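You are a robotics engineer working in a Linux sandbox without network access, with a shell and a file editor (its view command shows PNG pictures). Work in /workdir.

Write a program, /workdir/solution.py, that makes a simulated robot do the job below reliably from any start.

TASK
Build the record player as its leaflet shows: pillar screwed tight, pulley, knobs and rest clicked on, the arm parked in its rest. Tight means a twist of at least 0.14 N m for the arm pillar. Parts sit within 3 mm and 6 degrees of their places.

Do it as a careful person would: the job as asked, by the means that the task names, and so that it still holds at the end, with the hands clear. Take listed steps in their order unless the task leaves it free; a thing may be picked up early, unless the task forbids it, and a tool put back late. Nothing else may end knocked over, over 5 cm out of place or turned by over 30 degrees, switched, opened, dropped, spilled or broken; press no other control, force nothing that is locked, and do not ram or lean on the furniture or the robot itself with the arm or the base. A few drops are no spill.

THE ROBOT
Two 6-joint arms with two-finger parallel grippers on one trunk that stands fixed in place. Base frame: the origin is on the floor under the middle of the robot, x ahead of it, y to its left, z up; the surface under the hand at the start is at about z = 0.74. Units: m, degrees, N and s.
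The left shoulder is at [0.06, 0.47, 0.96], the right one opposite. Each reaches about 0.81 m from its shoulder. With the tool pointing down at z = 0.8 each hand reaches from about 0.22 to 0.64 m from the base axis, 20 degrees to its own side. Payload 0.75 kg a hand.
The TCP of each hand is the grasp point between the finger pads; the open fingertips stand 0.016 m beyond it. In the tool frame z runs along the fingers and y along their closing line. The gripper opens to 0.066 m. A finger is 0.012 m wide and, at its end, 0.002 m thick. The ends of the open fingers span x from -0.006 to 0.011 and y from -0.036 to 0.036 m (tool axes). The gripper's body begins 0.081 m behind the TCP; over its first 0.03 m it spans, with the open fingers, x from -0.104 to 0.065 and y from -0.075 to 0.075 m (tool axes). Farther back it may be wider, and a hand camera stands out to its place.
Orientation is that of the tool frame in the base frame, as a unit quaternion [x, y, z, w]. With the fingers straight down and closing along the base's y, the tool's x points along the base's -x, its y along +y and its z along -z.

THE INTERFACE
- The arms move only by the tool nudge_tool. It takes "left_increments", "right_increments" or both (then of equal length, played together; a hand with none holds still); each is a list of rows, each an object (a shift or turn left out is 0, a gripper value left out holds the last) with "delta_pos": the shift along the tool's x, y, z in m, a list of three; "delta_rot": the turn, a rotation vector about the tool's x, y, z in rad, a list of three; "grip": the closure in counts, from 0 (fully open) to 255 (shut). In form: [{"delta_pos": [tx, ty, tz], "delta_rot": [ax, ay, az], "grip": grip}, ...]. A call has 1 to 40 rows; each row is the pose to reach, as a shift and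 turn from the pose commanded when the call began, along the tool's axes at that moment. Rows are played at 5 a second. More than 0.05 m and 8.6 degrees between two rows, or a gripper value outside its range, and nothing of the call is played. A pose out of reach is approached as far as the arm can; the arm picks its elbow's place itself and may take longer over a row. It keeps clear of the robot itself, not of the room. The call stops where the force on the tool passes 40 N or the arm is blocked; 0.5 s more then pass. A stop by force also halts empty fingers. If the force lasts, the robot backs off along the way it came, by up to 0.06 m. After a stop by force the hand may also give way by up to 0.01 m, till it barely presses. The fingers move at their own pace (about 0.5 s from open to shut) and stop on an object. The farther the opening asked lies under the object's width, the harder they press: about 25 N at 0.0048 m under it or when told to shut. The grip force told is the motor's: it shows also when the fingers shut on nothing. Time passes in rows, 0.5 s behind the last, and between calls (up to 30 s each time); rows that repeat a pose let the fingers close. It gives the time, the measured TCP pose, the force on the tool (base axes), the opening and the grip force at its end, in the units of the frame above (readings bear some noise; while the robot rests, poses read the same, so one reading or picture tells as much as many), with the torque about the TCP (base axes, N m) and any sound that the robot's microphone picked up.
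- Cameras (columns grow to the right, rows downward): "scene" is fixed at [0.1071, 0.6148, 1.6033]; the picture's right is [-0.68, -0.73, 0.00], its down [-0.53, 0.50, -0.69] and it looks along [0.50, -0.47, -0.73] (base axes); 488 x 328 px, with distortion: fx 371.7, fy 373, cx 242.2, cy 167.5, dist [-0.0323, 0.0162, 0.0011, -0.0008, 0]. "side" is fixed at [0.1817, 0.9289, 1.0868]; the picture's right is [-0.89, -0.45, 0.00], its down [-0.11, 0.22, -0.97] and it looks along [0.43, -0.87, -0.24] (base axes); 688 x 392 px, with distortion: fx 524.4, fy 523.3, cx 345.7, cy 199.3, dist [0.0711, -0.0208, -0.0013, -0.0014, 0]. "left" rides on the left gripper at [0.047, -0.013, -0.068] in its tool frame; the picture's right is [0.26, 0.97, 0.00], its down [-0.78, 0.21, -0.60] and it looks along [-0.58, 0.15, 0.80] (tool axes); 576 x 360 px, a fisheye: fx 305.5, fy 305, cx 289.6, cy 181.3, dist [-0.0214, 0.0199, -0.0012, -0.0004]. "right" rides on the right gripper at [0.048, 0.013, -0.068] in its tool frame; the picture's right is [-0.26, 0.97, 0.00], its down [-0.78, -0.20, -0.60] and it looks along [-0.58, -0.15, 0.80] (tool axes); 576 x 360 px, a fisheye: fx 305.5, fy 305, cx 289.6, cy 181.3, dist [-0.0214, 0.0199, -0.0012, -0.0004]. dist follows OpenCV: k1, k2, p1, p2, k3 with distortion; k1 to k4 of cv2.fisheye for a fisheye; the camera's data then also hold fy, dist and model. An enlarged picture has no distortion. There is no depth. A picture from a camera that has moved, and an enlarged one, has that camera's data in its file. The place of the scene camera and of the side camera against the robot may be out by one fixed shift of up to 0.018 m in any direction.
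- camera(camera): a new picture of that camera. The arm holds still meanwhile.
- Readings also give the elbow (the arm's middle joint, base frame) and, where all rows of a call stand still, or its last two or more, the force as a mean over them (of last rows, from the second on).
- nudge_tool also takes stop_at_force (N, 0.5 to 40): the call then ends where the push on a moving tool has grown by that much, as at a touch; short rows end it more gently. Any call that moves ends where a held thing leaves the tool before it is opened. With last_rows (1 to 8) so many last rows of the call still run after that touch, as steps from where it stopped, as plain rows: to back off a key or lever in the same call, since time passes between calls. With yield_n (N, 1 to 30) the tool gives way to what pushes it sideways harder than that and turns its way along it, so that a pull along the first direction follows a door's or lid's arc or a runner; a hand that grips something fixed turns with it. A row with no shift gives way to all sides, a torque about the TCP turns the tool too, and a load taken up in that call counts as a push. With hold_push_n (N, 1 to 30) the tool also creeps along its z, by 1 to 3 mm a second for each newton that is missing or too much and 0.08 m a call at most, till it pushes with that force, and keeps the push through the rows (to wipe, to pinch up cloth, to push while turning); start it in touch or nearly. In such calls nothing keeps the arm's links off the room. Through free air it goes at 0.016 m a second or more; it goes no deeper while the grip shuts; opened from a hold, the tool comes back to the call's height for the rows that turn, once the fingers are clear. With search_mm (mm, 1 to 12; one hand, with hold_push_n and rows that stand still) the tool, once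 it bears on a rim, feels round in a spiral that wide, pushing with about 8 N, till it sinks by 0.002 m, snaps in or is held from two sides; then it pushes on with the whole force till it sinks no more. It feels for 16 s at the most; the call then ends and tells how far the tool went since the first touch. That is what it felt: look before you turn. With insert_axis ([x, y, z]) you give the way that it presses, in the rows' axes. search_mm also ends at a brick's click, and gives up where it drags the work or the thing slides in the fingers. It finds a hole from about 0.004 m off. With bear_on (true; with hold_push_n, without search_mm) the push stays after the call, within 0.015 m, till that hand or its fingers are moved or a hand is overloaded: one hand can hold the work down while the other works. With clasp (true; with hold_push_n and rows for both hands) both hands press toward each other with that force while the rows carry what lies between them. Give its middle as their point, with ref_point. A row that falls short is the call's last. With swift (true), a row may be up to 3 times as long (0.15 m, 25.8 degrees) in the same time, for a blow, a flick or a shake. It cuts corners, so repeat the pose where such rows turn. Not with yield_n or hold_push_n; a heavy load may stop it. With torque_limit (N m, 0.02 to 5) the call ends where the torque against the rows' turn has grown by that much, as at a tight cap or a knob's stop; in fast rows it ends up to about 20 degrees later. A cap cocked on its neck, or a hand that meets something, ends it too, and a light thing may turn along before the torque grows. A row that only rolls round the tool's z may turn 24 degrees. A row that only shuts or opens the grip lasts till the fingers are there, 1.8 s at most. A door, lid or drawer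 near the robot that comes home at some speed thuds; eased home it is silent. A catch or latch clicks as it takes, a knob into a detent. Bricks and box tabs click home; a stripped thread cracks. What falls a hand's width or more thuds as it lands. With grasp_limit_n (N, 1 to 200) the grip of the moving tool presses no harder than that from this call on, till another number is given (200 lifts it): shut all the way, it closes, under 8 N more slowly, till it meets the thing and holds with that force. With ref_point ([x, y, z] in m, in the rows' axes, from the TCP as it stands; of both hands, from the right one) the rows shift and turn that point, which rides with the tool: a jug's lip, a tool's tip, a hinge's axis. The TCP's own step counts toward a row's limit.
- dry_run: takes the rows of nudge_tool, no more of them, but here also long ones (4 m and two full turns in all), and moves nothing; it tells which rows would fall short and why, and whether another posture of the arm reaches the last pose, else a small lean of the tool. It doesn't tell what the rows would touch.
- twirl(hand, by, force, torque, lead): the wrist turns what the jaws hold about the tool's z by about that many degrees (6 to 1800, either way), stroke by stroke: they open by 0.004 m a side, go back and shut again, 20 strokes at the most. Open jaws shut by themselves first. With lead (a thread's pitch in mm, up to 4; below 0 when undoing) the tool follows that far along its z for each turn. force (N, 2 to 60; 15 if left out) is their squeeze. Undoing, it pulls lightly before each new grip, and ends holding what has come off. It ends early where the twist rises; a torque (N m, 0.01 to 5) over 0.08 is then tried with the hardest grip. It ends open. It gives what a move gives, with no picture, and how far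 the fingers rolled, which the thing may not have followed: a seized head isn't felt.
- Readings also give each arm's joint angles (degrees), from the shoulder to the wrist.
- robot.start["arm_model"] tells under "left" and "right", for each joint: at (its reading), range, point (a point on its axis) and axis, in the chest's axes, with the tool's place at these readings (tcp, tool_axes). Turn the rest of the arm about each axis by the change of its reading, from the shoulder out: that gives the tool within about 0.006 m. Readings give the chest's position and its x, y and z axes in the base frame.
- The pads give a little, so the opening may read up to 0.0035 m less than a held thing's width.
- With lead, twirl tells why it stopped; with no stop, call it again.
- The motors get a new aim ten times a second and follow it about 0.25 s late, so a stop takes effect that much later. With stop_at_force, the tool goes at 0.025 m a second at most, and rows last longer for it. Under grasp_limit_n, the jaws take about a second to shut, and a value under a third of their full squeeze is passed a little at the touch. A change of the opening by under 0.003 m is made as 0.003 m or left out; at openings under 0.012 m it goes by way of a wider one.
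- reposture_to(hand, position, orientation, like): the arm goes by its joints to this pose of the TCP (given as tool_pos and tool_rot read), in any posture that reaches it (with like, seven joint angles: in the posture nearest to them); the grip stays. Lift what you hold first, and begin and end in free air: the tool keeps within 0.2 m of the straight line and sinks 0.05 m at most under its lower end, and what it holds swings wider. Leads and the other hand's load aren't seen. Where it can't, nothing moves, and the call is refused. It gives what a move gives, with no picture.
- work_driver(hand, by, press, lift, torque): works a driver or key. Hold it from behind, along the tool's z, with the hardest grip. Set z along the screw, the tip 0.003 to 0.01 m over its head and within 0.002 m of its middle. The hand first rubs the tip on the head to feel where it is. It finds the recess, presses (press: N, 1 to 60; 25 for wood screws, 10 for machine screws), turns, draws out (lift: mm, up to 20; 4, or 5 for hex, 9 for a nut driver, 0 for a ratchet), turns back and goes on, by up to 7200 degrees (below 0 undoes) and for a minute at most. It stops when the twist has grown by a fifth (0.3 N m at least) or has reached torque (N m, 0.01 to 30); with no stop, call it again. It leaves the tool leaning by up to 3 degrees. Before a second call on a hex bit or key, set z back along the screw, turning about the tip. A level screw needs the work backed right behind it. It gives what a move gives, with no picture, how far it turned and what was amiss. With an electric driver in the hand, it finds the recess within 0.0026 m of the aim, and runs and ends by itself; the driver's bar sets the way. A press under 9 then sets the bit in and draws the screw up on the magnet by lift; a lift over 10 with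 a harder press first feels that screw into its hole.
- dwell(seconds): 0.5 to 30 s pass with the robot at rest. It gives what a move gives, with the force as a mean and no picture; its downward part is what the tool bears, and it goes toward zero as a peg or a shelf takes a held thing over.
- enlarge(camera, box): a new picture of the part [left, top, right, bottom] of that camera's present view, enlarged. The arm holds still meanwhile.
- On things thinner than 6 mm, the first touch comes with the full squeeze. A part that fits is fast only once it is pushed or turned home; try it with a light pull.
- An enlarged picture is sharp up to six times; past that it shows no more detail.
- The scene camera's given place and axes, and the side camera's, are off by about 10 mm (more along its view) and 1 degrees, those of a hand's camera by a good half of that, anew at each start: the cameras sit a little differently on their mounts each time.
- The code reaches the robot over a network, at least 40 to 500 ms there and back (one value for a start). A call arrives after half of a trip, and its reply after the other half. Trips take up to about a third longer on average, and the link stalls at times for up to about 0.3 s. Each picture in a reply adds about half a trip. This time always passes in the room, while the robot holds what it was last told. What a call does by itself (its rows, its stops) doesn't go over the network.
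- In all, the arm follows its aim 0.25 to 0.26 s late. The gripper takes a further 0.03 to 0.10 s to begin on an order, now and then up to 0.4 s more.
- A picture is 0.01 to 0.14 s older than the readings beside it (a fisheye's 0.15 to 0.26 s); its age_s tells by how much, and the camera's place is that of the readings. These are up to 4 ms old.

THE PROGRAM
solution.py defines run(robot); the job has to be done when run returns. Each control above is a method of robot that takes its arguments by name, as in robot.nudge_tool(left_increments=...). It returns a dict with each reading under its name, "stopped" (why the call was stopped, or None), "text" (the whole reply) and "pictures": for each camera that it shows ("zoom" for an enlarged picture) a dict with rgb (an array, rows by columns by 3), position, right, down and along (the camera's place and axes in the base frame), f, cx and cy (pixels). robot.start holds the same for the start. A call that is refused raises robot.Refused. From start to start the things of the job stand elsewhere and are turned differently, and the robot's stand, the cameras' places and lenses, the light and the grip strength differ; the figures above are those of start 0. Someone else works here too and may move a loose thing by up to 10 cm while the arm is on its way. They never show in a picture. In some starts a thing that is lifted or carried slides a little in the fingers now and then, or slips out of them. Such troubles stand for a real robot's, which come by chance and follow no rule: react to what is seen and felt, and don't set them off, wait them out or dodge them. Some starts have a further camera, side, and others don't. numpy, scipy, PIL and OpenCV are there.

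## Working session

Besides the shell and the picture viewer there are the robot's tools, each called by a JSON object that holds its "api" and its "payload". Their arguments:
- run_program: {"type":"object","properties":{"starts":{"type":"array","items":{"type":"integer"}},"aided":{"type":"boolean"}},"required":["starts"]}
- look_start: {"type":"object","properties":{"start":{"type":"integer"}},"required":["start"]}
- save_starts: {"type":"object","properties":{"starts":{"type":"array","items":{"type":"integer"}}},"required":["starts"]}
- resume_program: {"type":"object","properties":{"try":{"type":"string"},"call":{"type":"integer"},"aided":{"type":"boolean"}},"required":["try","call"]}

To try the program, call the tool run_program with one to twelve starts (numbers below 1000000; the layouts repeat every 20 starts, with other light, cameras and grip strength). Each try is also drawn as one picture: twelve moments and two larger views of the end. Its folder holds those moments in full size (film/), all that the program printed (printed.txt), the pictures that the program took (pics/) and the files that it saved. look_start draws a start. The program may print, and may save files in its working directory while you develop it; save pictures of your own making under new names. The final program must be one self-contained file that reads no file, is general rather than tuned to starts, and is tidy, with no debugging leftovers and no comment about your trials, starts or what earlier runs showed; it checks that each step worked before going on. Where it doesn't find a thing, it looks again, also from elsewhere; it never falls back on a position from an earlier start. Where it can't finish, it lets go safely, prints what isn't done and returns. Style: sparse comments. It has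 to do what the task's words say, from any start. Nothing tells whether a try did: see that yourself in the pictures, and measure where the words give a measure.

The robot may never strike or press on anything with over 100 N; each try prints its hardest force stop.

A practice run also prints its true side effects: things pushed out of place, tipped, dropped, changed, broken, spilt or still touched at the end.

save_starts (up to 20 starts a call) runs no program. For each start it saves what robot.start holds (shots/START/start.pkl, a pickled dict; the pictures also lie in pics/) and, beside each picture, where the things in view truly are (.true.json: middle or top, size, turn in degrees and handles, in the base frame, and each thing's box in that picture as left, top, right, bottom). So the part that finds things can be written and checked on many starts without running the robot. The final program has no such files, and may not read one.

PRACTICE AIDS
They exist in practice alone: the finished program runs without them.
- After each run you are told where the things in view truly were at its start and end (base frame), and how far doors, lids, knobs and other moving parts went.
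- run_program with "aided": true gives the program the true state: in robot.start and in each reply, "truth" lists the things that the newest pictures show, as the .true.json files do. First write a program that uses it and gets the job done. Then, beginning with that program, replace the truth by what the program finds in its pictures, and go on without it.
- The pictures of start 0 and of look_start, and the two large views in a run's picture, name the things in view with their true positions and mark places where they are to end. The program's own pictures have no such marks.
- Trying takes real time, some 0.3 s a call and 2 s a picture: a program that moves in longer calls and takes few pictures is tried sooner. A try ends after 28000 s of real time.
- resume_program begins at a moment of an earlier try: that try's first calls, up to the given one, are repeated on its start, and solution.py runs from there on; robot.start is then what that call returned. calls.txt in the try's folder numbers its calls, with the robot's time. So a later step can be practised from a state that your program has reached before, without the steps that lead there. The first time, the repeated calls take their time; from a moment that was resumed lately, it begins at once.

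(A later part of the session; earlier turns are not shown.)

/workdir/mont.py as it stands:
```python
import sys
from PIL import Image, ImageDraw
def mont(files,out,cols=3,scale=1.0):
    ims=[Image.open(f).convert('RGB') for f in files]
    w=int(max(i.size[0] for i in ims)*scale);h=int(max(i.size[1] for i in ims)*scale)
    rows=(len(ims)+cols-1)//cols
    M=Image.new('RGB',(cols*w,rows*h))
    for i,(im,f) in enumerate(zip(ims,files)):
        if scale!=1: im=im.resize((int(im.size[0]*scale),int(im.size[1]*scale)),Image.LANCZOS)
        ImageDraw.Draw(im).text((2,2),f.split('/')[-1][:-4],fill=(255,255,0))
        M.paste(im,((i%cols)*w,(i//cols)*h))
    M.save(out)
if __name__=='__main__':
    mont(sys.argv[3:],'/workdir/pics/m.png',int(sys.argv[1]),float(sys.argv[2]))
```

```bash
cd /workdir && cat src/g_parts.py && cat runs/042_start253/printed.txt | tail -40
```

```text
def pinches(point, closing, width, bite=4, tip=TIP, cost=0.0, pitch=7.5):
    """Grasps (tool pose in the part's frame, width, cost) on a point, from all round a closing line; in mm."""
    grasps = []
    for side, degrees in itertools.product((1, -1), np.arange(0, 360, pitch)):
        z = turn(closing, degrees) @ (EY if abs(closing[2]) > 1e-6 else -EZ)
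        R = np.c_[np.cross(side * closing, z), side * closing, z]
        grasps.append((frame(R, (np.array(point) + bite * z) * MM - R @ tip), width * MM, cost))
    return grasps


def spins(count):
    return np.array([frame(turn(EZ, 360 * i / count)) for i in range(count)])


LEAD = 2.4 * MM
UPRIGHT, ON_SIDE, ON_FLANK, UPSIDE_DOWN = np.eye(3), turn(EX, 90), turn(EY, 90), turn(EX, 180)


class Part:
    """A kind of part: its shape, how it lies, is held and goes onto its host, and where one that clicks is pressed."""

    def __init__(self, name, shape, paint, grasps, folds, lays, seats, depth, way=-EZ, host=None, crown=None):
        self.name, self.shape, self.paint, self.spins, self.host = name, shape, paint, spins(folds), host
        self.crown, self.clicks = crown, crown is not None
        self.seats = [frame(seat[:3, :3], seat[:3, 3] * MM) for seat in seats]
        self.depth, self.way, self.round, self.twins = depth * MM, way, folds > 2, []
        self.run_up = -way * (self.depth + 0.014)
        self.cloud = np.vstack([shape.corners, shape.edges(EX)[0][::9]])
        self.middle = (self.cloud.min(0) + self.cloud.max(0)) / 2
        self.radius = norm(self.cloud - self.middle, axis=1).max()
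        self.waits = [self.lying(R) for R in lays[:1]], [self.lying(R) for R in lays[1:]]
        leans = [turn(EX, a) for a in ((20, 40) if len(lays) > 1 else (12, 24)) if self.round]
        yaws = 60 if self.radius > 0.05 and not self.round else 24
        self.attitudes = np.array([spun @ self.lying(R) for R in [*lays, *leans]
                                   for spun in spins(1 if self.round and abs(R[2, 2]) > 0.99 else yaws)])
        self.odds = np.where(np.arange(len(self.attitudes)) < len(self.attitudes) - 24 * len(leans), 1, 0.9)
        self.grasps, self.widths, self.costs = (np.array(x) for x in zip(*[g for g in grasps if self.allows(*g[:2])]))

    def lying(self, R):
        return frame(R, -R @ self.middle * (1, 1, 0) - (self.cloud @ R[2]).min() * EZ)

    def allows(self, grasp, width):
        """Whether the hand keeps clear of the part but for the two pads."""
        fingers = apply(grasp, (finger_cloud(width)[:, None] + grid(2 * MM, 2 * MM, (EX, EZ))[1::2]).reshape(-1, 3))
        return min(solid.gap(fingers).min() for solid in self.shape.solids) > -0.3 * MM and apply(inv(grasp), self.cloud)[:, 2].min() > -0.06

    def turned(self, A, B):
        """The angle between two poses of the part, its symmetry aside."""
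        if not self.round:
            return min(apart(A, B @ spun)[1] for spun in self.spins)
        tilt = angle(A[:3, 2], B[:3, 2])
        return min(tilt, 180 - tilt) if self in REVERSIBLE else tilt


def pulley_grasps():
    return [g for z, bite, cost, pitch in ((8, 4, 0, 7.5), (9, 2, 0.5, 7.5), (3, 3, 0.8, 15), (11, 3, 0.8, 15)) for g in pinches((0, 0, z), EX, 13.8, bite, cost=cost, pitch=pitch)]


def pillar_grasps():
    return pinches((0, 0, 25), EX, 22.1, 6, TIP * EZ) + pinches((0, 0, 26), EX, 22.1, 3, cost=0.4) + pinches((0, 0, 6.5), EX, 27, 3, cost=2, pitch=15)


def rest_grasps():
    across = itertools.product((EX, EY), ((26, 4, 0), (26, 1, 0.3), (13, 2.5, 0.5)))
    return [g for closing, (z, bite, cost) in across for g in pinches((0, 0, z), closing, 13.5, bite, cost=cost)] + pinches((0, 0, 23), EZ, 46, 3, cost=3)


def tone_arm_grasps():
    hub = [g for h in (0, -20, 20) for g in pinches((0, 0, 10), turn(EZ, h) @ EX, 22, cost=abs(h) / 60)]
    tube = itertools.product(((-25, 0.8), (21, 1.2)), range(0, 180, 15))
    return hub + [g for (y, cost), h in tube for g in pinches((0, y, 9.2), turn(EY, h) @ EX, 8, 3, cost=cost, pitch=10)]


def head_grasps():
    return pinches((0, -16, 0), EX, 17.8) + pinches((0, -16, 0), EY, 32, cost=0.3) + pinches((0, -16, -2), EZ, 18, cost=0.6)


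PULLEY = Part("pulley", pulley_shape(), "brass", pulley_grasps(), 24, (UPRIGHT, ON_SIDE), [at(*MOTOR, 2.8)], 9.5, crown=14)
IDLER = Part("idler wheel", idler_shape(), "red", pinches((0, 0, 6.5), EX, 35.5, 3), 24, (UPRIGHT, ON_SIDE), [at(*IDLER_PIN, 4)], 12.3)
KNOB = Part("knob", knob_shape(), "brass", pinches((0, 0, 9), EX, 22), 24, (UPRIGHT, ON_SIDE, UPSIDE_DOWN),
            [at(*shaft, 0.9) for shaft in KNOB_SHAFTS], 9.7, crown=16.5)
PLATTER = Part("platter", platter_shape(), "brown", pinches((0, 0, 30), EX, 38.2), 24, (UPRIGHT,), [at(*BEARING, 3)], 13.3)
PILLAR = Part("pillar", pillar_shape(), "black", pillar_grasps(), 24, (UPRIGHT, turn(EX, 98), UPSIDE_DOWN), [at(*STUD, 0)], 10.2)
REST = Part("arm rest", rest_shape(), "black", rest_grasps(), 2, (UPRIGHT, ON_SIDE, ON_FLANK, UPSIDE_DOWN), [at(*PEG, 0)], 8, crown=38)
TONE_ARM = Part("tone arm", tone_arm_shape(), "grey", tone_arm_grasps(), 1, (turn(EX, 4) @ ON_FLANK, turn(EX, 4) @ ON_FLANK.T, turn(EX, 9), turn(EX, 3) @ turn(EY, 180)),
                [at(*STUD, 32)], 12.2)
WEIGHT = Part("balance weight", weight_shape(), "brass", pinches((0, 0, 9), EX, 23.3), 24, (UPRIGHT, ON_SIDE), [shifted(ALONG_Y, (0, 11, 9.2))], 28.6, -EY, TONE_ARM)
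HEAD = Part("pickup head", head_shape(), "red", head_grasps(), 1, (UPRIGHT, ON_SIDE, ON_SIDE.T, ON_FLANK, ON_FLANK.T, UPSIDE_DOWN),
            [at(0, -104.6, 9.2)], 14.8, EY, TONE_ARM)
PARTS = [PULLEY, IDLER, KNOB, PLATTER, PILLAR, REST, TONE_ARM, WEIGHT, HEAD]
STEPS = [(part, seat) for part in PARTS for seat in part.seats]
REVERSIBLE = (PULLEY, IDLER, WEIGHT)
PILLAR.twins, KNOB.twins = ([about(part.middle, UPSIDE_DOWN)] for part in (PILLAR, KNOB))
TONE_ARM.waits = TONE_ARM.waits[0] + TONE_ARM.waits[1][:1], TONE_ARM.waits[1][2:]
TONE_ARM.twins = [about(9.2 * MM * EZ, turn(EY, a)) for a in range(30, 360, 30)]
HEAD.twins = [about(HEAD.middle, turn(EZ, 180))]
REST.twins = [about(REST.middle, turn(EZ, a) @ R) for a in (0, 90) for R in (UPRIGHT, UPSIDE_DOWN)][1:]


def likeness(views, part, pose, doubt=0.003, degrees=8):
    """The pose fitted from a near guess, and how well its edges and paints then agree with the pictures (0 to 1)."""
    pose, met = settle(views, part.shape, pose, doubt, degrees)
    overlaps = [match(view, part.shape, pose[None], apply(pose, part.middle), 2 * MM)[0][0] for view in views]
    return pose, (met + np.mean(overlaps)) / 2


def polish(views, part, pose, score):
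    """Try poses near a fit, and look-alike ones, for a better one."""
    tilt = min(18, 0.3 / part.radius)
    jolts = [frame(None, 2.5 * MM * d) for d in AXES] + [about(part.middle, turn(d, tilt)) for d in AXES if not (part.round and d[2])]
    for _ in range(4):
        best = max((likeness(views, part, pose @ jolt) for jolt in jolts + part.twins), key=lambda fit: fit[1])
        if best[1] < score + 0.004:
            break
        pose, score = best
    return pose, score


def identify(views, part, place, reach, tries=6):
    """The pose of a part that lies somewhere within reach of a place on the ground, and its likeness."""
    poses = frame(None, place) @ part.attitudes
    middles = poses[:, :3, :3] @ part.middle + poses[:, :3, 3]
    centre = np.r_[place[:2], np.median(middles[:, 2])]
    scores, shifts = (np.array(x) for x in zip(*[match(view, part.shape, poses, centre, reach) for view in views]))
    taken, fits, scores = [], [(poses[0], 0.0)], scores.mean(0) * part.odds
    for k in np.argsort(-scores):
        if len(taken) == tries or scores[k] < max(0.25, 0.75 * scores.max()):
            break
        if all(part.turned(poses[k], other) > 22 for other in taken):
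            taken.append(poses[k])
            seen = middles[k] + shifts[:, k]
            pose = shifted(poses[k], crossing(views, seen, seen.mean(0), 0.003) - middles[k])
            fits.append(likeness(views, part, settle(views, part.shape, pose, 0.003, 8)[0]))
    return max(fits, key=lambda fit: fit[1])
Trying again: stopped in row 4 (right hand): the held thing left the tool; the commanded pose is now the measured one
Trying again: stopped in row 11 (right hand): the held thing left the tool; the commanded pose is now the measured one
Trying again: there is no way to take the tone arm
Trying again: there is no way to take the tone arm
Trying again: there is no way to take the tone arm
Trying again: there is no way to take the tone arm
Trying again: there is no way to take the tone arm
Trying again: there is no way to take the tone arm
Trying again: the tone arm is no longer there
Trying again: the tone arm is no longer there
Trying again: the tone arm is no longer there
Trying again: there is no way to take the tone arm
Trying again: there is no way to take the tone arm
Trying again: there is no way to take the tone arm
Trying again: there is no way to take the tone arm
Trying again: the tone arm is no longer there
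Trying again: there is no way to take the tone arm
Trying again: there is no way to take the tone arm
Trying again: there is no way to take the tone arm
Trying again: there is no way to take the tone arm
Trying again: there is no way to take the tone arm
Not fitted: tone arm, balance weight, pickup head
```

```bash
cd /workdir && cat src/j_hands.py
```

```text
class Hands(Eyes):
    """Taking things and putting them down."""

    def seize(self, move, shape, pose, middle, radius, thing=None):
        """Come up to a thing or a handle, look once more, and shut the fingers on it. Gives its pose."""
        arm, wide, relief = move.arm, min(FULL_OPENING, move.opening + 0.022), self.relief(thing)
        mapped = (pose if thing is None or not move.width else self.grounded(thing, relief)) @ move.approach
        backs = np.array([frame(None, -d * EZ) for d in np.arange(0.032, 0.09, 0.01)])
        clear = relief.clearance(mapped @ backs, np.vstack([finger_cloud(wide), body_cloud(wide)]), 8 * MM) > 0.012
        self.attempt = [mapped]
        self.go(arm, pose @ move.approach @ backs[clear.argmax()], wide)
        view = arm.zoom(apply(pose, middle), radius + 0.008)
        found, met = track([view if thing is None else self.screen(view, thing)], shape, pose, middle, 0.006, 2)
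        L('pregrasp met %.2f'%met,dpose(pose,found),show(view,[(shape,found)],'pre')) #dbg
        if met < 0.5:
            raise Trouble("what the hand was to take is not there")
        tool, roomy = found @ move.approach, np.isfinite(relief.crowding(mapped, move.opening + 2 * GAP))
        arm.grip(min(FULL_OPENING, move.opening + (2.2 if roomy else 0.4) * GAP) if move.width else 0)
        arrived = arm.feed(tool, tool[:3, 2], slow=4 * MM, stride=2.5 * MM)
        L('at grasp',arrived,dpose(tool,arm.pose)) #dbg
        if not arrived and arm.miss(tool) @ tool[:3, 2] > 3.5 * MM:
            self.retreat(arm)
            raise Trouble("the fingers are blocked")
        self.clench(arm, move.width)
        return found

    @staticmethod
    def clench(arm, width):
        arm.grip(0)
        if not -4.5 * MM < arm.grip(0) - width < 1.6 * MM:
            raise Trouble("the grasp has missed")

    def pick(self, thing, move):
        arm, part = move.arm, thing.part
        thing.pose = self.seize(move, part.shape, thing.pose, part.middle, part.radius, thing)
        astray = arm.miss(thing.pose @ move.approach) @ arm.pose[:3, :3] * (1, 0, 1)
        arm.load, arm.pinch, arm.held = thing, move.width, shifted(inv(move.grasp), astray)
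        if not self.threaded(thing):
            ensure(arm.bear(shifted(arm.pose, 0.03 * EZ), EZ, 5 * (part is PLATTER)))
            arm.tare()
            self.gauge(arm)

    def gauge(self, arm):
        """Measure how the load sits in the fingers; it can only have slid and turned between the pads."""
        part, pads = arm.load.part, frame(None, PINCH)
        view = arm.zoom(apply(arm.pose @ arm.held, part.middle), part.radius + 0.008)
        shape, best = Shape().add(part.shape, inv(pads) @ arm.held), (None, 0)
        for doubt, degrees in ((0.003, 0), (0.009, 0), (0.009, 12), (0.009, -12), (0.009, 25), (0.009, -25)):
            guess = view.tool @ pads @ frame(turn(EY, degrees))
            shifts = grid(doubt, 0.5 * MM, guess[:3, [0, 2]].T)
            start = shifted(guess, shifts[scan(view, shape, guess, shifts, 3).argmax()])
            fit = refine([view], shape, start, (14, 10, 8, 6, 4), ((doubt / 3, 0.5 * MM, doubt / 3), (2, 4, 2)), anchor=guess)
            best = max(best, fit, key=lambda fit: fit[1])
            if best[1] > 0.68:
                break
        L('held met %.2f'%best[1],dpose(view.tool@pads,best[0]) if best[1] else '','w',arm['width'],show(view,[(shape,best[0] if best[1] else view.tool@pads),(finger_edges(arm.pinch),view.tool)],'held')) #dbg
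        if best[1] < 0.45 or not self.holds(arm):
            raise Trouble(f"the {part.name} has slipped")
        arm.held = inv(view.tool) @ best[0] @ inv(pads) @ arm.held

    @staticmethod
    def holds(arm):
        return arm["width"] > arm.pinch - 5 * MM

    def lay(self, arm, end):
        """Put the load down, by feel."""
        self.go(arm, shifted(end @ inv(arm.held), 0.022 * EZ))
        self.gauge(arm)
        self.lower(arm, end)

    def lower(self, arm, end):
        arm.feed(shifted(end @ inv(arm.held), -8 * MM * EZ), -EZ, apply(arm.held, arm.load.part.middle), slow=0.013)
        self.release(arm)

    def shed(self, arm):
        """Put the load down on a free place, lying as it lay; failing that, on what is below it."""
        thing, relief = arm.load, self.relief(arm.load)
        ends = np.array(self.berths(thing.part, relief, thing.part.lying(thing.pose[:3, :3])) + [thing.pose])
        ends = (ends[:, None] @ thing.part.spins).reshape(-1, 4, 4)
        tools = frame(None, 2 * MM * EZ) @ ends @ inv(arm.held)
        cost = arm.strain(tools, thing.part is PLATTER) + relief.crowding(tools, arm.pinch + 2 * GAP) + 2 * norm(tools[:, :3, 3] - arm.pose[:3, 3], axis=1)
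        try:
            self.go(arm, shifted(tools[np.r_[cost[:-1], 99].argmin()], 0.02 * EZ))
        except Trouble as trouble:
            print(trouble)
        self.lower(arm, shifted(arm.pose @ arm.held, -relief.clearance(arm.pose, arm.cloud()) * EZ))

    def release(self, arm):
        """Ease off, open and draw back."""
        arm.relax()
        relief, width = self.relief(arm.load), float(arm["width"]) + MM
        if arm.load is not None:
            arm.load.pose, arm.load = arm.pose @ arm.held, None
        roomy = np.isfinite(relief.crowding(shifted(arm.pose, 3 * MM * EZ), width + 4 * GAP))
        if width > 3 * MM:
            arm.grip(min(FULL_OPENING, width + (4.2 if roomy else 2.4) * GAP))
        self.retreat(arm)

    @staticmethod
    def retreat(arm):
        back = -arm.pose[:3, 2]
        arm.bear(shifted(arm.pose, 0.035 * back), back, 0)

    def take(self, thing, plan):
        """Measure a thing and pick it up for the move that plan() then gives."""
        arm = self.nearest_arm(thing.middle)
        self.locate(arm, thing)
        move = plan()
        if move.arm is not arm:
            self.locate(move.arm, thing)
            move = plan()
        self.pick(thing, move)
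        return move
```

```bash
cd /workdir && cat src/k_fit.py; ls runs/042_start253 | head; sed -n 590,700p runs/042_start253/calls.txt | cut -c1-170
```

```text
TIGHT, THREAD = 0.2, 7.8 * MM


class Fitter(Hands):
    """Putting parts onto the plinth."""

    def peeks(self, arm, tool, target):
        """Two poses near a tool pose from which the camera sees a target past the load."""
        part, relief = arm.load.part, self.relief(arm.load)
        moves = np.array([(x, y, z, yaw) for x, y in grid(0.15, 0.025)[:, :2] for z in (0.012, 0.03, 0.05) for yaw in (0, -40, 40)])
        poses = np.array([shifted(about(target, turn(EZ, move[3])) @ tool, move[:3]) for move in moves])
        cost = arm.strain(poses, part is PLATTER) + norm(moves[:, :3], axis=1) / 0.03 + np.abs(moves[:, 3]) / 8 + self.qualms(poses)
        cost += (part is PLATTER) * np.maximum(0, (norm((poses[:, :3, 3] - arm.shoulder)[:, :2], axis=1) - 0.62) / 0.014) ** 2
        cost[relief.clearance(poses, arm.cloud(), 0.012) < 0.014] = np.inf
        probes = target + (4.5 * MM + 0.06 * part.radius) * AXES
        seen = arm.sees((probes - poses[:, None, :3, 3]) @ poses[:, :3, :3], arm.pinch, (25, 25, 550, 335))
        eyes = (poses @ arm.mount)[:, :3, 3]
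        rays = unit(eyes - target)
        cost += 12 * (1 - seen.mean(1)) + 15 * ~seen.any(1) + 6 * relief.hides(target + 4 * MM * EZ, eyes)
        pairs = cost[:, None] + cost + np.maximum(0, 22 - np.degrees(np.arccos(np.clip(rays @ rays.T, -1, 1)))) / 3
        if not np.isfinite(pairs.min()):
            raise Trouble("the place cannot be seen")
        return sorted(poses[list(np.unravel_index(pairs.argmin(), pairs.shape))], key=lambda pose: -apart(pose, tool)[0])

    def aim(self, arm, seat):
        """Measure the host from near where the hand will work, and the load once more; gives the host's pose, or None."""
        part = arm.load.part
        host, mouth = self.host(part), seat[:3, 3] - part.way * part.depth
        target = seat[:3, 3] if part is TONE_ARM else mouth
        close, wide, peeks = [], [], self.peeks(arm, host @ frame(seat[:3, :3], mouth) @ inv(arm.held), apply(host, target))
        for pose in peeks:
            self.go(arm, pose)
            close.append(arm.zoom(apply(host, target), 0.032))
            wide.append(arm.view(WIDE))
            for view in (close[-1], wide[-1]):
                view.block([(solid, view.tool @ arm.held, 1.5 * MM) for solid in part.shape.solids])
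        self.gauge(arm)
        self.refit_plinth(wide)
        host, near = self.host(part), (self.built() if part.host is None else part.host.shape).around(target, 0.03)
        pose, met = track(close, near, host, target, 0.006, 0.15 if part.host is None else 1)
        L('aim met %.2f'%met,mm(apply(pose,target)-apply(host,target)),dpose(host,pose),[show(v,[(near,pose)],'aim') for v in close]) #dbg
        if met > 0.48:
            return pose
        self.flops += peeks
        return None

    def refit_plinth(self, views):
        """Measure the plinth in close pictures, as the arm's readings err differently in each posture; tell whether it showed."""
        shape, shifts, fits = self.built(), grid(0.012, 0.0015), []
        for shift in (0 * EZ, shifts[sum(scan(view, shape, self.plinth, shifts, 3) for view in views).argmax()]):
            pose = refine(views, shape, shifted(self.plinth, shift), (8, 6, 4, 3, 2), (0.002, 0.5))[0]
            fits.append((pose, np.mean([refine([view], shape, pose, (3, 2), (0.3 * MM, 0.1))[1] for view in views]) - 5 * norm(shift)))
        pose, met = max(fits, key=lambda fit: fit[1])
        L('plinth met %.2f'%met,'(%.2f %.2f)'%(fits[0][1],fits[1][1]),dpose(self.plinth,pose),[show(v,[(shape,pose)],'plinth') for v in views[:1]]) #dbg
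        if met > 0.42:
            self.place_plinth(pose)
        return met > 0.42

    def enter(self, arm, home, way, depth, lead_in):
        """Bring the load's mouth over its pin and feel it on; tell whether it went."""
        mouth, across = arm.held[:3, 3], swing(EZ, way * np.sign(way[2] + 1e-9))
        self.go(arm, shifted(home, -way * (depth + 0.014)))
        for x, y in ((0, 0), (1, 0), (-0.5, 0.87), (-0.5, -0.87)):
            line = shifted(home, across @ (x, y, 0) * 0.9 * MM)
            arm.feed(shifted(line, -way * (depth - lead_in - MM)), way, mouth, slow=lead_in + 6 * MM)
            self.where(arm,home,way,'  fed') #dbg
            for force in (2, 4):
                left = arm.miss(line, mouth) @ way
                if left > depth - lead_in:
                    ensure(arm.bear(shifted(line, -way * (left - MM)), way, force, mouth, stir=1.2 * MM))
                    self.where(arm,home,way,'  stirred') #dbg
            miss = arm.miss(home, mouth)
            if miss @ way < depth - lead_in and norm(np.cross(miss, way)) < 4.5 * MM:
                return True
            ensure(arm.bear(shifted(line, -way * (depth + 0.01)), -way, 0, mouth))
        return False

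    def push_home(self, arm, home, way, mouth, forces, clicks, give=3 * MM, guided=True):
        """Push a part on, harder and harder, till it clicks or is home; tell whether it did. The work may give way by so much.
        A firm pin guides the part along the line on which it went on; on a loose one the hand steers by the line that was seen."""
        def astray():
            miss = arm.miss(home, mouth)
            return miss - way * (miss @ way)

        line, arm.heard = shifted(home, -astray() * guided), ""
        for force in forces:
            for _ in range(12):
                left = arm.miss(line, mouth) @ way
                goal = shifted(line, -way * max(0, left - 3 * MM)) if left > 0 else arm.pose
                stopped = arm.bear(goal, way, force, mouth, stir=0.5 * MM * (force == 6 and left > 4 * MM))
                self.where(arm,home,way,'  push %d'%force,mouth) #dbg
                now = arm.miss(line, mouth) @ way
                line = line if guided else shifted(line, 0.5 * astray().clip(-2 * MM, 2 * MM))
                if "snap" in arm.heard or stopped or now < -give:
                    return "snap" in arm.heard or (not clicks and now < 1.5 * MM)
                if left - now < MM:
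                    break
            if force >= 6 and not clicks and now < 1.5 * MM:
                return True
        return False

    def press(self, thing, seat):
        """Press a part that sits on its pin with the shut fingertips; tell whether it clicked."""
        part, relief, way = thing.part, self.relief(thing), -self.plinth[:3, 2]
        grasps = part.spins[:, None] @ np.array([g[0] for g in pinches((0, 0, part.crown), EX, 0, 0)])
        grasps = grasps[grasps[..., 2, 2] < -0.75]
        tools = thing.pose @ grasps
        cost = np.array([arm.strain(tools) for arm in self.arms]) + 10 * (1 + grasps[:, 2, 2]) + relief.crowding(tools, 0)
        if not np.isfinite(cost.min()):
            raise Stuck(thing)
        i, g = np.unravel_index(cost.argmin(), cost.shape)
        arm, short = self.arms[i], self.misfit(thing, seat)[0]
        thing.pose = self.seize(Move(arm, grasps[g], 0, grasps[g], 0, thing.pose, True), part.shape, thing.pose, part.middle, part.radius, thing)
        tool = thing.pose @ grasps[g]
        for _ in range(5):
            if norm(np.cross(arm.miss(tool), way)) > 0.7 * MM:
                ensure(arm.correct(shifted(tool, -2 * MM * way)))
        done = self.push_home(arm, shifted(tool, (short + 2 * MM) * way), way, TIP, (6, *range(13, 42, 4)), True, 0.016)
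        self.release(arm)
        return arm, done

    def where(self,a,home,way,tag,p=None): #dbg
        m=a.miss(home,a.held[:3,3] if p is None else p); L(tag,'left',mm(m@way),'side',mm(m-way*(m@way)),'ang %.1f'%apart(home,a.pose)[1],'F',a['force'],'T',a['torque'],'w',a['width'],a.heard,self.robot.n) #dbg

    def strokes(self, arm, axis, tool, relief):
        """How far the hand on the pillar can turn back, and forward, about an axis."""
        turned = axis @ np.array([frame(turn(EZ, -a)) for a in np.arange(-330, 331, 10)]) @ inv(axis) @ tool
        free = (arm.strain(turned) < 1.2) & np.isfinite(relief.crowding(frame(None, 2 * MM * EZ) @ turned, 0.022 + 3 * GAP))
        smooth = np.abs(np.diff(arm.joints(turned)[0][:, 5])) < 40
        return 10 * np.cumprod(free[32::-1] & smooth[32::-1]).sum(), 10 * np.cumprod(free[34:] & smooth[33:]).sum()

    def screw(self, arm, axis, height):
        """Turn the pillar down its stud from a height, stroke by stroke, till the twist rises; tell whether it did."""
        relief, stops, spun = self.relief(arm.load), 0, heading((inv(axis) @ arm.pose @ arm.held)[:3, 0])

        def tool(spun, height):
            return axis @ frame(turn(EZ, spun), max(height, 0) * EZ) @ inv(arm.held)

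        while height > -3 * LEAD:
            back, forward = self.strokes(arm, axis, tool(spun, height), relief)
            L('  stroke h',mm(height),back,forward,dpose(tool(spun,height),arm.pose),'T',arm['torque'],'F',arm['force'],'w',arm['width'],arm.heard,self.robot.n) #dbg
            if forward >= 30:
                fast = (height - 1.2 * MM) / LEAD * 360
                turns = np.arange(0, min(forward, fast) + 1, 8.0) if fast > 30 else np.arange(0, forward + 1, 4.0)
                path = [tool(spun - a, height - a / 360 * LEAD) for a in turns[1:]]
                stopped = arm.follow(path, -2 * axis[:3, 2], arm.held[:3, 3], torque_limit=TIGHT)
                turned = turns[-1] if not stopped else (spun + 10 - heading((inv(axis) @ arm.pose @ arm.held)[:3, 0])) % 360 - 10
                spun, height, stops = spun - turned, height - turned / 360 * LEAD, bool(stopped) * (1 + stops * (turned < 12))
                L('   stop',stopped,'by %.1f'%turned,'h',mm(height),'T',arm['torque']) if stopped else 0 #dbg
                if stops == 2 or not self.holds(arm):
                    return self.holds(arm)
                if stopped:
                    arm.relax()
            elif back >= 30:
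                arm.relax()
                arm.grip(arm.pinch + 4 * GAP)
                ensure(arm.follow([tool(spun + a, height) for a in np.linspace(0, back, back // 8 + 2)[1:]]))
                spun += back
                for _ in range(4):
                    if norm(arm.miss(tool(spun, height))) > MM:
                        ensure(arm.correct(tool(spun, height)))
                self.clench(arm, arm.pinch)
            else:
                break
        return False

    def mount(self, arm, seat):
        """Put the load into a seat on its host and let go; tell whether it was felt to go home."""
        thing, part = arm.load, arm.load.part
        if self.threaded(thing):
            way, short = self.host(part)[:3, :3] @ part.way, self.misfit(thing, seat)[0]
            home, axis = shifted(arm.pose, short * way), frame(self.plinth[:3, :3], thing.pose[:3, 3] + short * way)
        else:
            if part is PILLAR:
                axis = self.plinth @ seat
                back, _ = self.strokes(arm, axis, shifted(axis @ inv(arm.held), 7 * MM * EZ), self.relief(thing))
                seat = seat @ frame(turn(EZ, back - 10))
            for _ in range(2):
                host = self.aim(arm, seat)
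                if host is None:
                    continue
                home, way, axis, short = host @ seat @ inv(arm.held), host[:3, :3] @ part.way, host @ seat, THREAD
                if self.enter(arm, home, way, part.depth, 1.5 * MM if part is PILLAR else 3 * MM):
                    break
            else:
                raise Trouble(f"the {part.name} does not go onto its place")
        checkpoint(self,'entered') #dbg
        if part is PILLAR:
            done = self.screw(arm, axis, short)
        else:
            forces = (2, 4, 6, 9, 13, 17, 21, 25, 29) if part.clicks else (2, 4, 6, 9, 12, 15)
            done = self.push_home(arm, home, way, arm.held[:3, 3], forces, part.clicks, guided=part.host is None)
        self.release(arm)
        return done

    def inspect(self, arm, thing, seat, within=3 * MM):
        """Look whether a part is in its seat, and note it as fitted or loose."""
        wide, thing.seat = [], None
        self.locate(arm, thing, wide)
        if not self.refit_plinth(wide):
            self.find_plinth(arm)
        short, beside, turned = self.misfit(thing, seat)
        L('SEAT',thing.part.name,'short',mm(short),'beside',mm(beside),'%.1f deg'%turned,mm((inv(self.host(thing.part))@thing.pose)[:3,3]-seat[:3,3])) #dbg
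        if abs(short) < within and beside < 6.5 * MM and turned < 5:
            self.settle_in(thing, seat)
        return thing.seat is not None

    def carry(self, thing, seat):
        """Bring a loose part to its seat, changing the grasp on the way where need be; gives the arm and whether it went home."""
        part = thing.part
        for _ in range(5):
            move = self.take(thing, lambda: self.plan(thing, (self.host(part) @ seat)[None], self.host(part)[:3, :3] @ part.run_up))
            if move.final:
                checkpoint(self,'picked') #dbg
                return move.arm, self.mount(move.arm, inv(self.host(part)) @ move.end)
            if part is TONE_ARM and move.end[2, 3] > PLATE:
                self.mount(move.arm, inv(self.plinth) @ move.end)
            else:
                self.lay(move.arm, move.end)
            checkpoint(self,'staged') #dbg
        raise Trouble(f"the {part.name} does not come to lie as it should")

    def fit(self, thing, seat):
        part = thing.part
        arm, done = self.press(thing, seat) if part.clicks and self.threaded(thing) else self.carry(thing, seat)
        if done and part.clicks:
            self.settle_in(thing, seat)
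        elif not self.inspect(arm, thing, seat, 3 * MM if done else 2 * MM) or (not done and (part.clicks or part is PILLAR)):
            thing.seat = None
            raise Trouble(f"the {part.name} is not home")
calls.txt
film
film.png
pics
printed.txt
solution.py
590 1126.1 s nudge_tool
591 1127.2 s nudge_tool
592 1128.1 s nudge_tool
593 1129.0 s nudge_tool
594 1130.1 s nudge_tool
595 1131.2 s nudge_tool
596 1132.2 s nudge_tool
597 1133.3 s nudge_tool
598 1134.4 s nudge_tool
599 1135.5 s nudge_tool
600 1137.0 s nudge_tool
601 1138.1 s nudge_tool
602 1140.4 s nudge_tool
603 1146.6 s nudge_tool
604 1146.8 s enlarge
605 1150.4 s nudge_tool
606 1150.6 s enlarge
607 1160.8 s nudge_tool
608 1160.9 s enlarge
609 1162.3 s nudge_tool
610 1163.6 s nudge_tool
611 1164.5 s nudge_tool
612 1165.5 s nudge_tool
613 1166.4 s nudge_tool
614 1167.3 s nudge_tool
615 1168.2 s nudge_tool
616 1169.3 s nudge_tool
617 1170.2 s nudge_tool
618 1173.0 s nudge_tool
619 1174.3 s nudge_tool
620 1177.0 s nudge_tool
621 1180.6 s nudge_tool
622 1180.8 s enlarge
623 1184.9 s nudge_tool
624 1185.1 s enlarge
625 1187.8 s nudge_tool
626 1188.0 s enlarge
627 1193.8 s nudge_tool
628 1194.0 s enlarge
629 1197.6 s nudge_tool
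630 1201.3 s nudge_tool
631 1201.5 s enlarge
632 1204.2 s nudge_tool
633 1204.4 s enlarge
634 1214.9 s nudge_tool
635 1219.2 s nudge_tool
636 1219.4 s enlarge
637 1223.0 s nudge_tool
638 1223.2 s enlarge
639 1244.0 s nudge_tool
640 1244.2 s enlarge
641 1249.5 s nudge_tool
642 1249.6 s enlarge
643 1252.1 s nudge_tool
644 1252.3 s enlarge
645 1255.5 s nudge_tool
646 1258.6 s nudge_tool
647 1258.8 s enlarge
648 1262.1 s nudge_tool
649 1262.2 s enlarge
650 1265.9 s nudge_tool
651 1266.1 s enlarge
652 1280.0 s nudge_tool
653 1284.4 s nudge_tool
654 1284.6 s enlarge
655 1288.2 s nudge_tool
656 1288.4 s enlarge
657 1317.5 s nudge_tool
658 1317.7 s enlarge
659 1323.0 s nudge_tool
660 1323.1 s enlarge
661 1327.6 s nudge_tool
662 1327.8 s enlarge
663 1333.2 s nudge_tool
664 1333.4 s enlarge
665 1336.3 s nudge_tool
666 1336.5 s enlarge
667 1340.3 s nudge_tool
668 1343.4 s nudge_tool
669 1343.6 s enlarge
670 1357.6 s nudge_tool
671 1357.8 s enlarge
672 1364.9 s nudge_tool
673 1365.1 s enlarge
674 1383.4 s nudge_tool
675 1383.5 s enlarge
676 1390.2 s nudge_tool
677 1390.4 s enlarge
678 1415.8 s nudge_tool
679 1420.8 s nudge_tool
680 1421.0 s enlarge
681 1424.2 s nudge_tool
682 1424.4 s enlarge
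683 1451.4 s nudge_tool
684 1451.5 s enlarge
685 1454.6 s nudge_tool
686 1454.8 s enlarge
687 1457.0 s nudge_tool
688 1457.2 s enlarge
689 1459.2 s nudge_tool
690 1459.4 s enlarge
691 1463.2 s nudge_tool
692 1466.4 s nudge_tool
693 1466.6 s enlarge
694 1469.4 s nudge_tool
695 1469.6 s enlarge
696 1471.8 s nudge_tool
697 1472.0 s enlarge
698 1474.9 s nudge_tool
699 1475.1 s enlarge
700 1484.3 s nudge_tool
```

```bash
cd /workdir && P=runs/042_start253/pics; ls $P | grep zoom.png | awk -F_ '$1>=640 && $1<=730' | tr '\n' ' '; python mont.py 4 0.7 $P/654_zoom.png $P/656_zoom.png $P/658_zoom.png $P/672_zoom.png $P/674_zoom.png $P/676_zoom.png $P/678_zoom.png $P/682_zoom.png $P/684_zoom.png $P/687_zoom.png $P/689_zoom.png $P/691_zoom.png; cat dev/p1.py | head -30
```

```text
654_zoom.png 656_zoom.png 658_zoom.png 672_zoom.png 674_zoom.png 676_zoom.png 678_zoom.png 682_zoom.png 684_zoom.png 687_zoom.png 689_zoom.png 691_zoom.png 693_zoom.png 695_zoom.png 698_zoom.png 701_zoom.png 703_zoom.png 706_zoom.png 708_zoom.png 710_zoom.png 712_zoom.png 714_zoom.png 717_zoom.png 719_zoom.png 722_zoom.png 724_zoom.png 726_zoom.png 728_zoom.png 730_zoom.png exec(open('/workdir/dev/lab.py').read())
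NAMES={'motor pulley':PULLEY,'idler wheel':IDLER,'control knob':KNOB,'turntable platter':PLATTER,'arm pillar':PILLAR,'arm rest':REST,'tone arm':TONE_ARM,'balance weight':WEIGHT,'pickup head':HEAD}
class Fake:
    def __init__(s): s.start=pickle.load(open('/workdir/shots/0/start.pkl','rb'))
def seed(b,n):
    b.things=[]; b.board=None
    for t in layout(n):
        if t['name']=='player plinth': b.plinth=frame(turn(EZ,t['yaw']),(*t['centre'][:2],PLATE))
        if t['name']=='green work board': b.board=frame(turn(EZ,t['yaw']),(*t['centre'][:2],BOARD_TOP))
        if t['name'] in NAMES:
            p=NAMES[t['name']]; R=turn(EZ,t['yaw'])@turn(EY if p is TONE_ARM and t['tilt']>45 else EX,t['tilt'])
            b.things.append(Thing(p,frame(R,t['centre']-R@p.middle)))
    if b.board is None: b.board=frame(turn(EZ,-90),(*([t for t in b.things if t.part is WEIGHT][0].middle[:2]+(-0.03,0.35)),BOARD_TOP))
def bench():
    r=Fake(); R=dict(r.start); return Bench([Arm(r,k,R) for k in('left','right')])
if __name__=='__main__':
    b=bench(); print([(p.name,len(p.grasps)) for p in PARTS]); out=[]
    def L(*a): out.append(' '.join(map(str,a[2:])))
    for n in map(int,sys.argv[1:]):
        seed(b,n); print('---',n)
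        for part,seat in STEPS:
            t=[t for t in b.things if t.part is part and t.seat is None][0]; out.clear(); t0=time.process_time()
            try:
                for i in range(5):
                    m=b.plan(t,b.host(part)@seat); t.pose=m.end
                    if m.final: break
            except Trouble as e: out.append(str(e))
            t.pose=b.host(part)@seat; t.seat=inv(b.plinth)@t.pose; print(part.name,'%.0fs'%(time.process_time()-t0),' | '.join(out))
```

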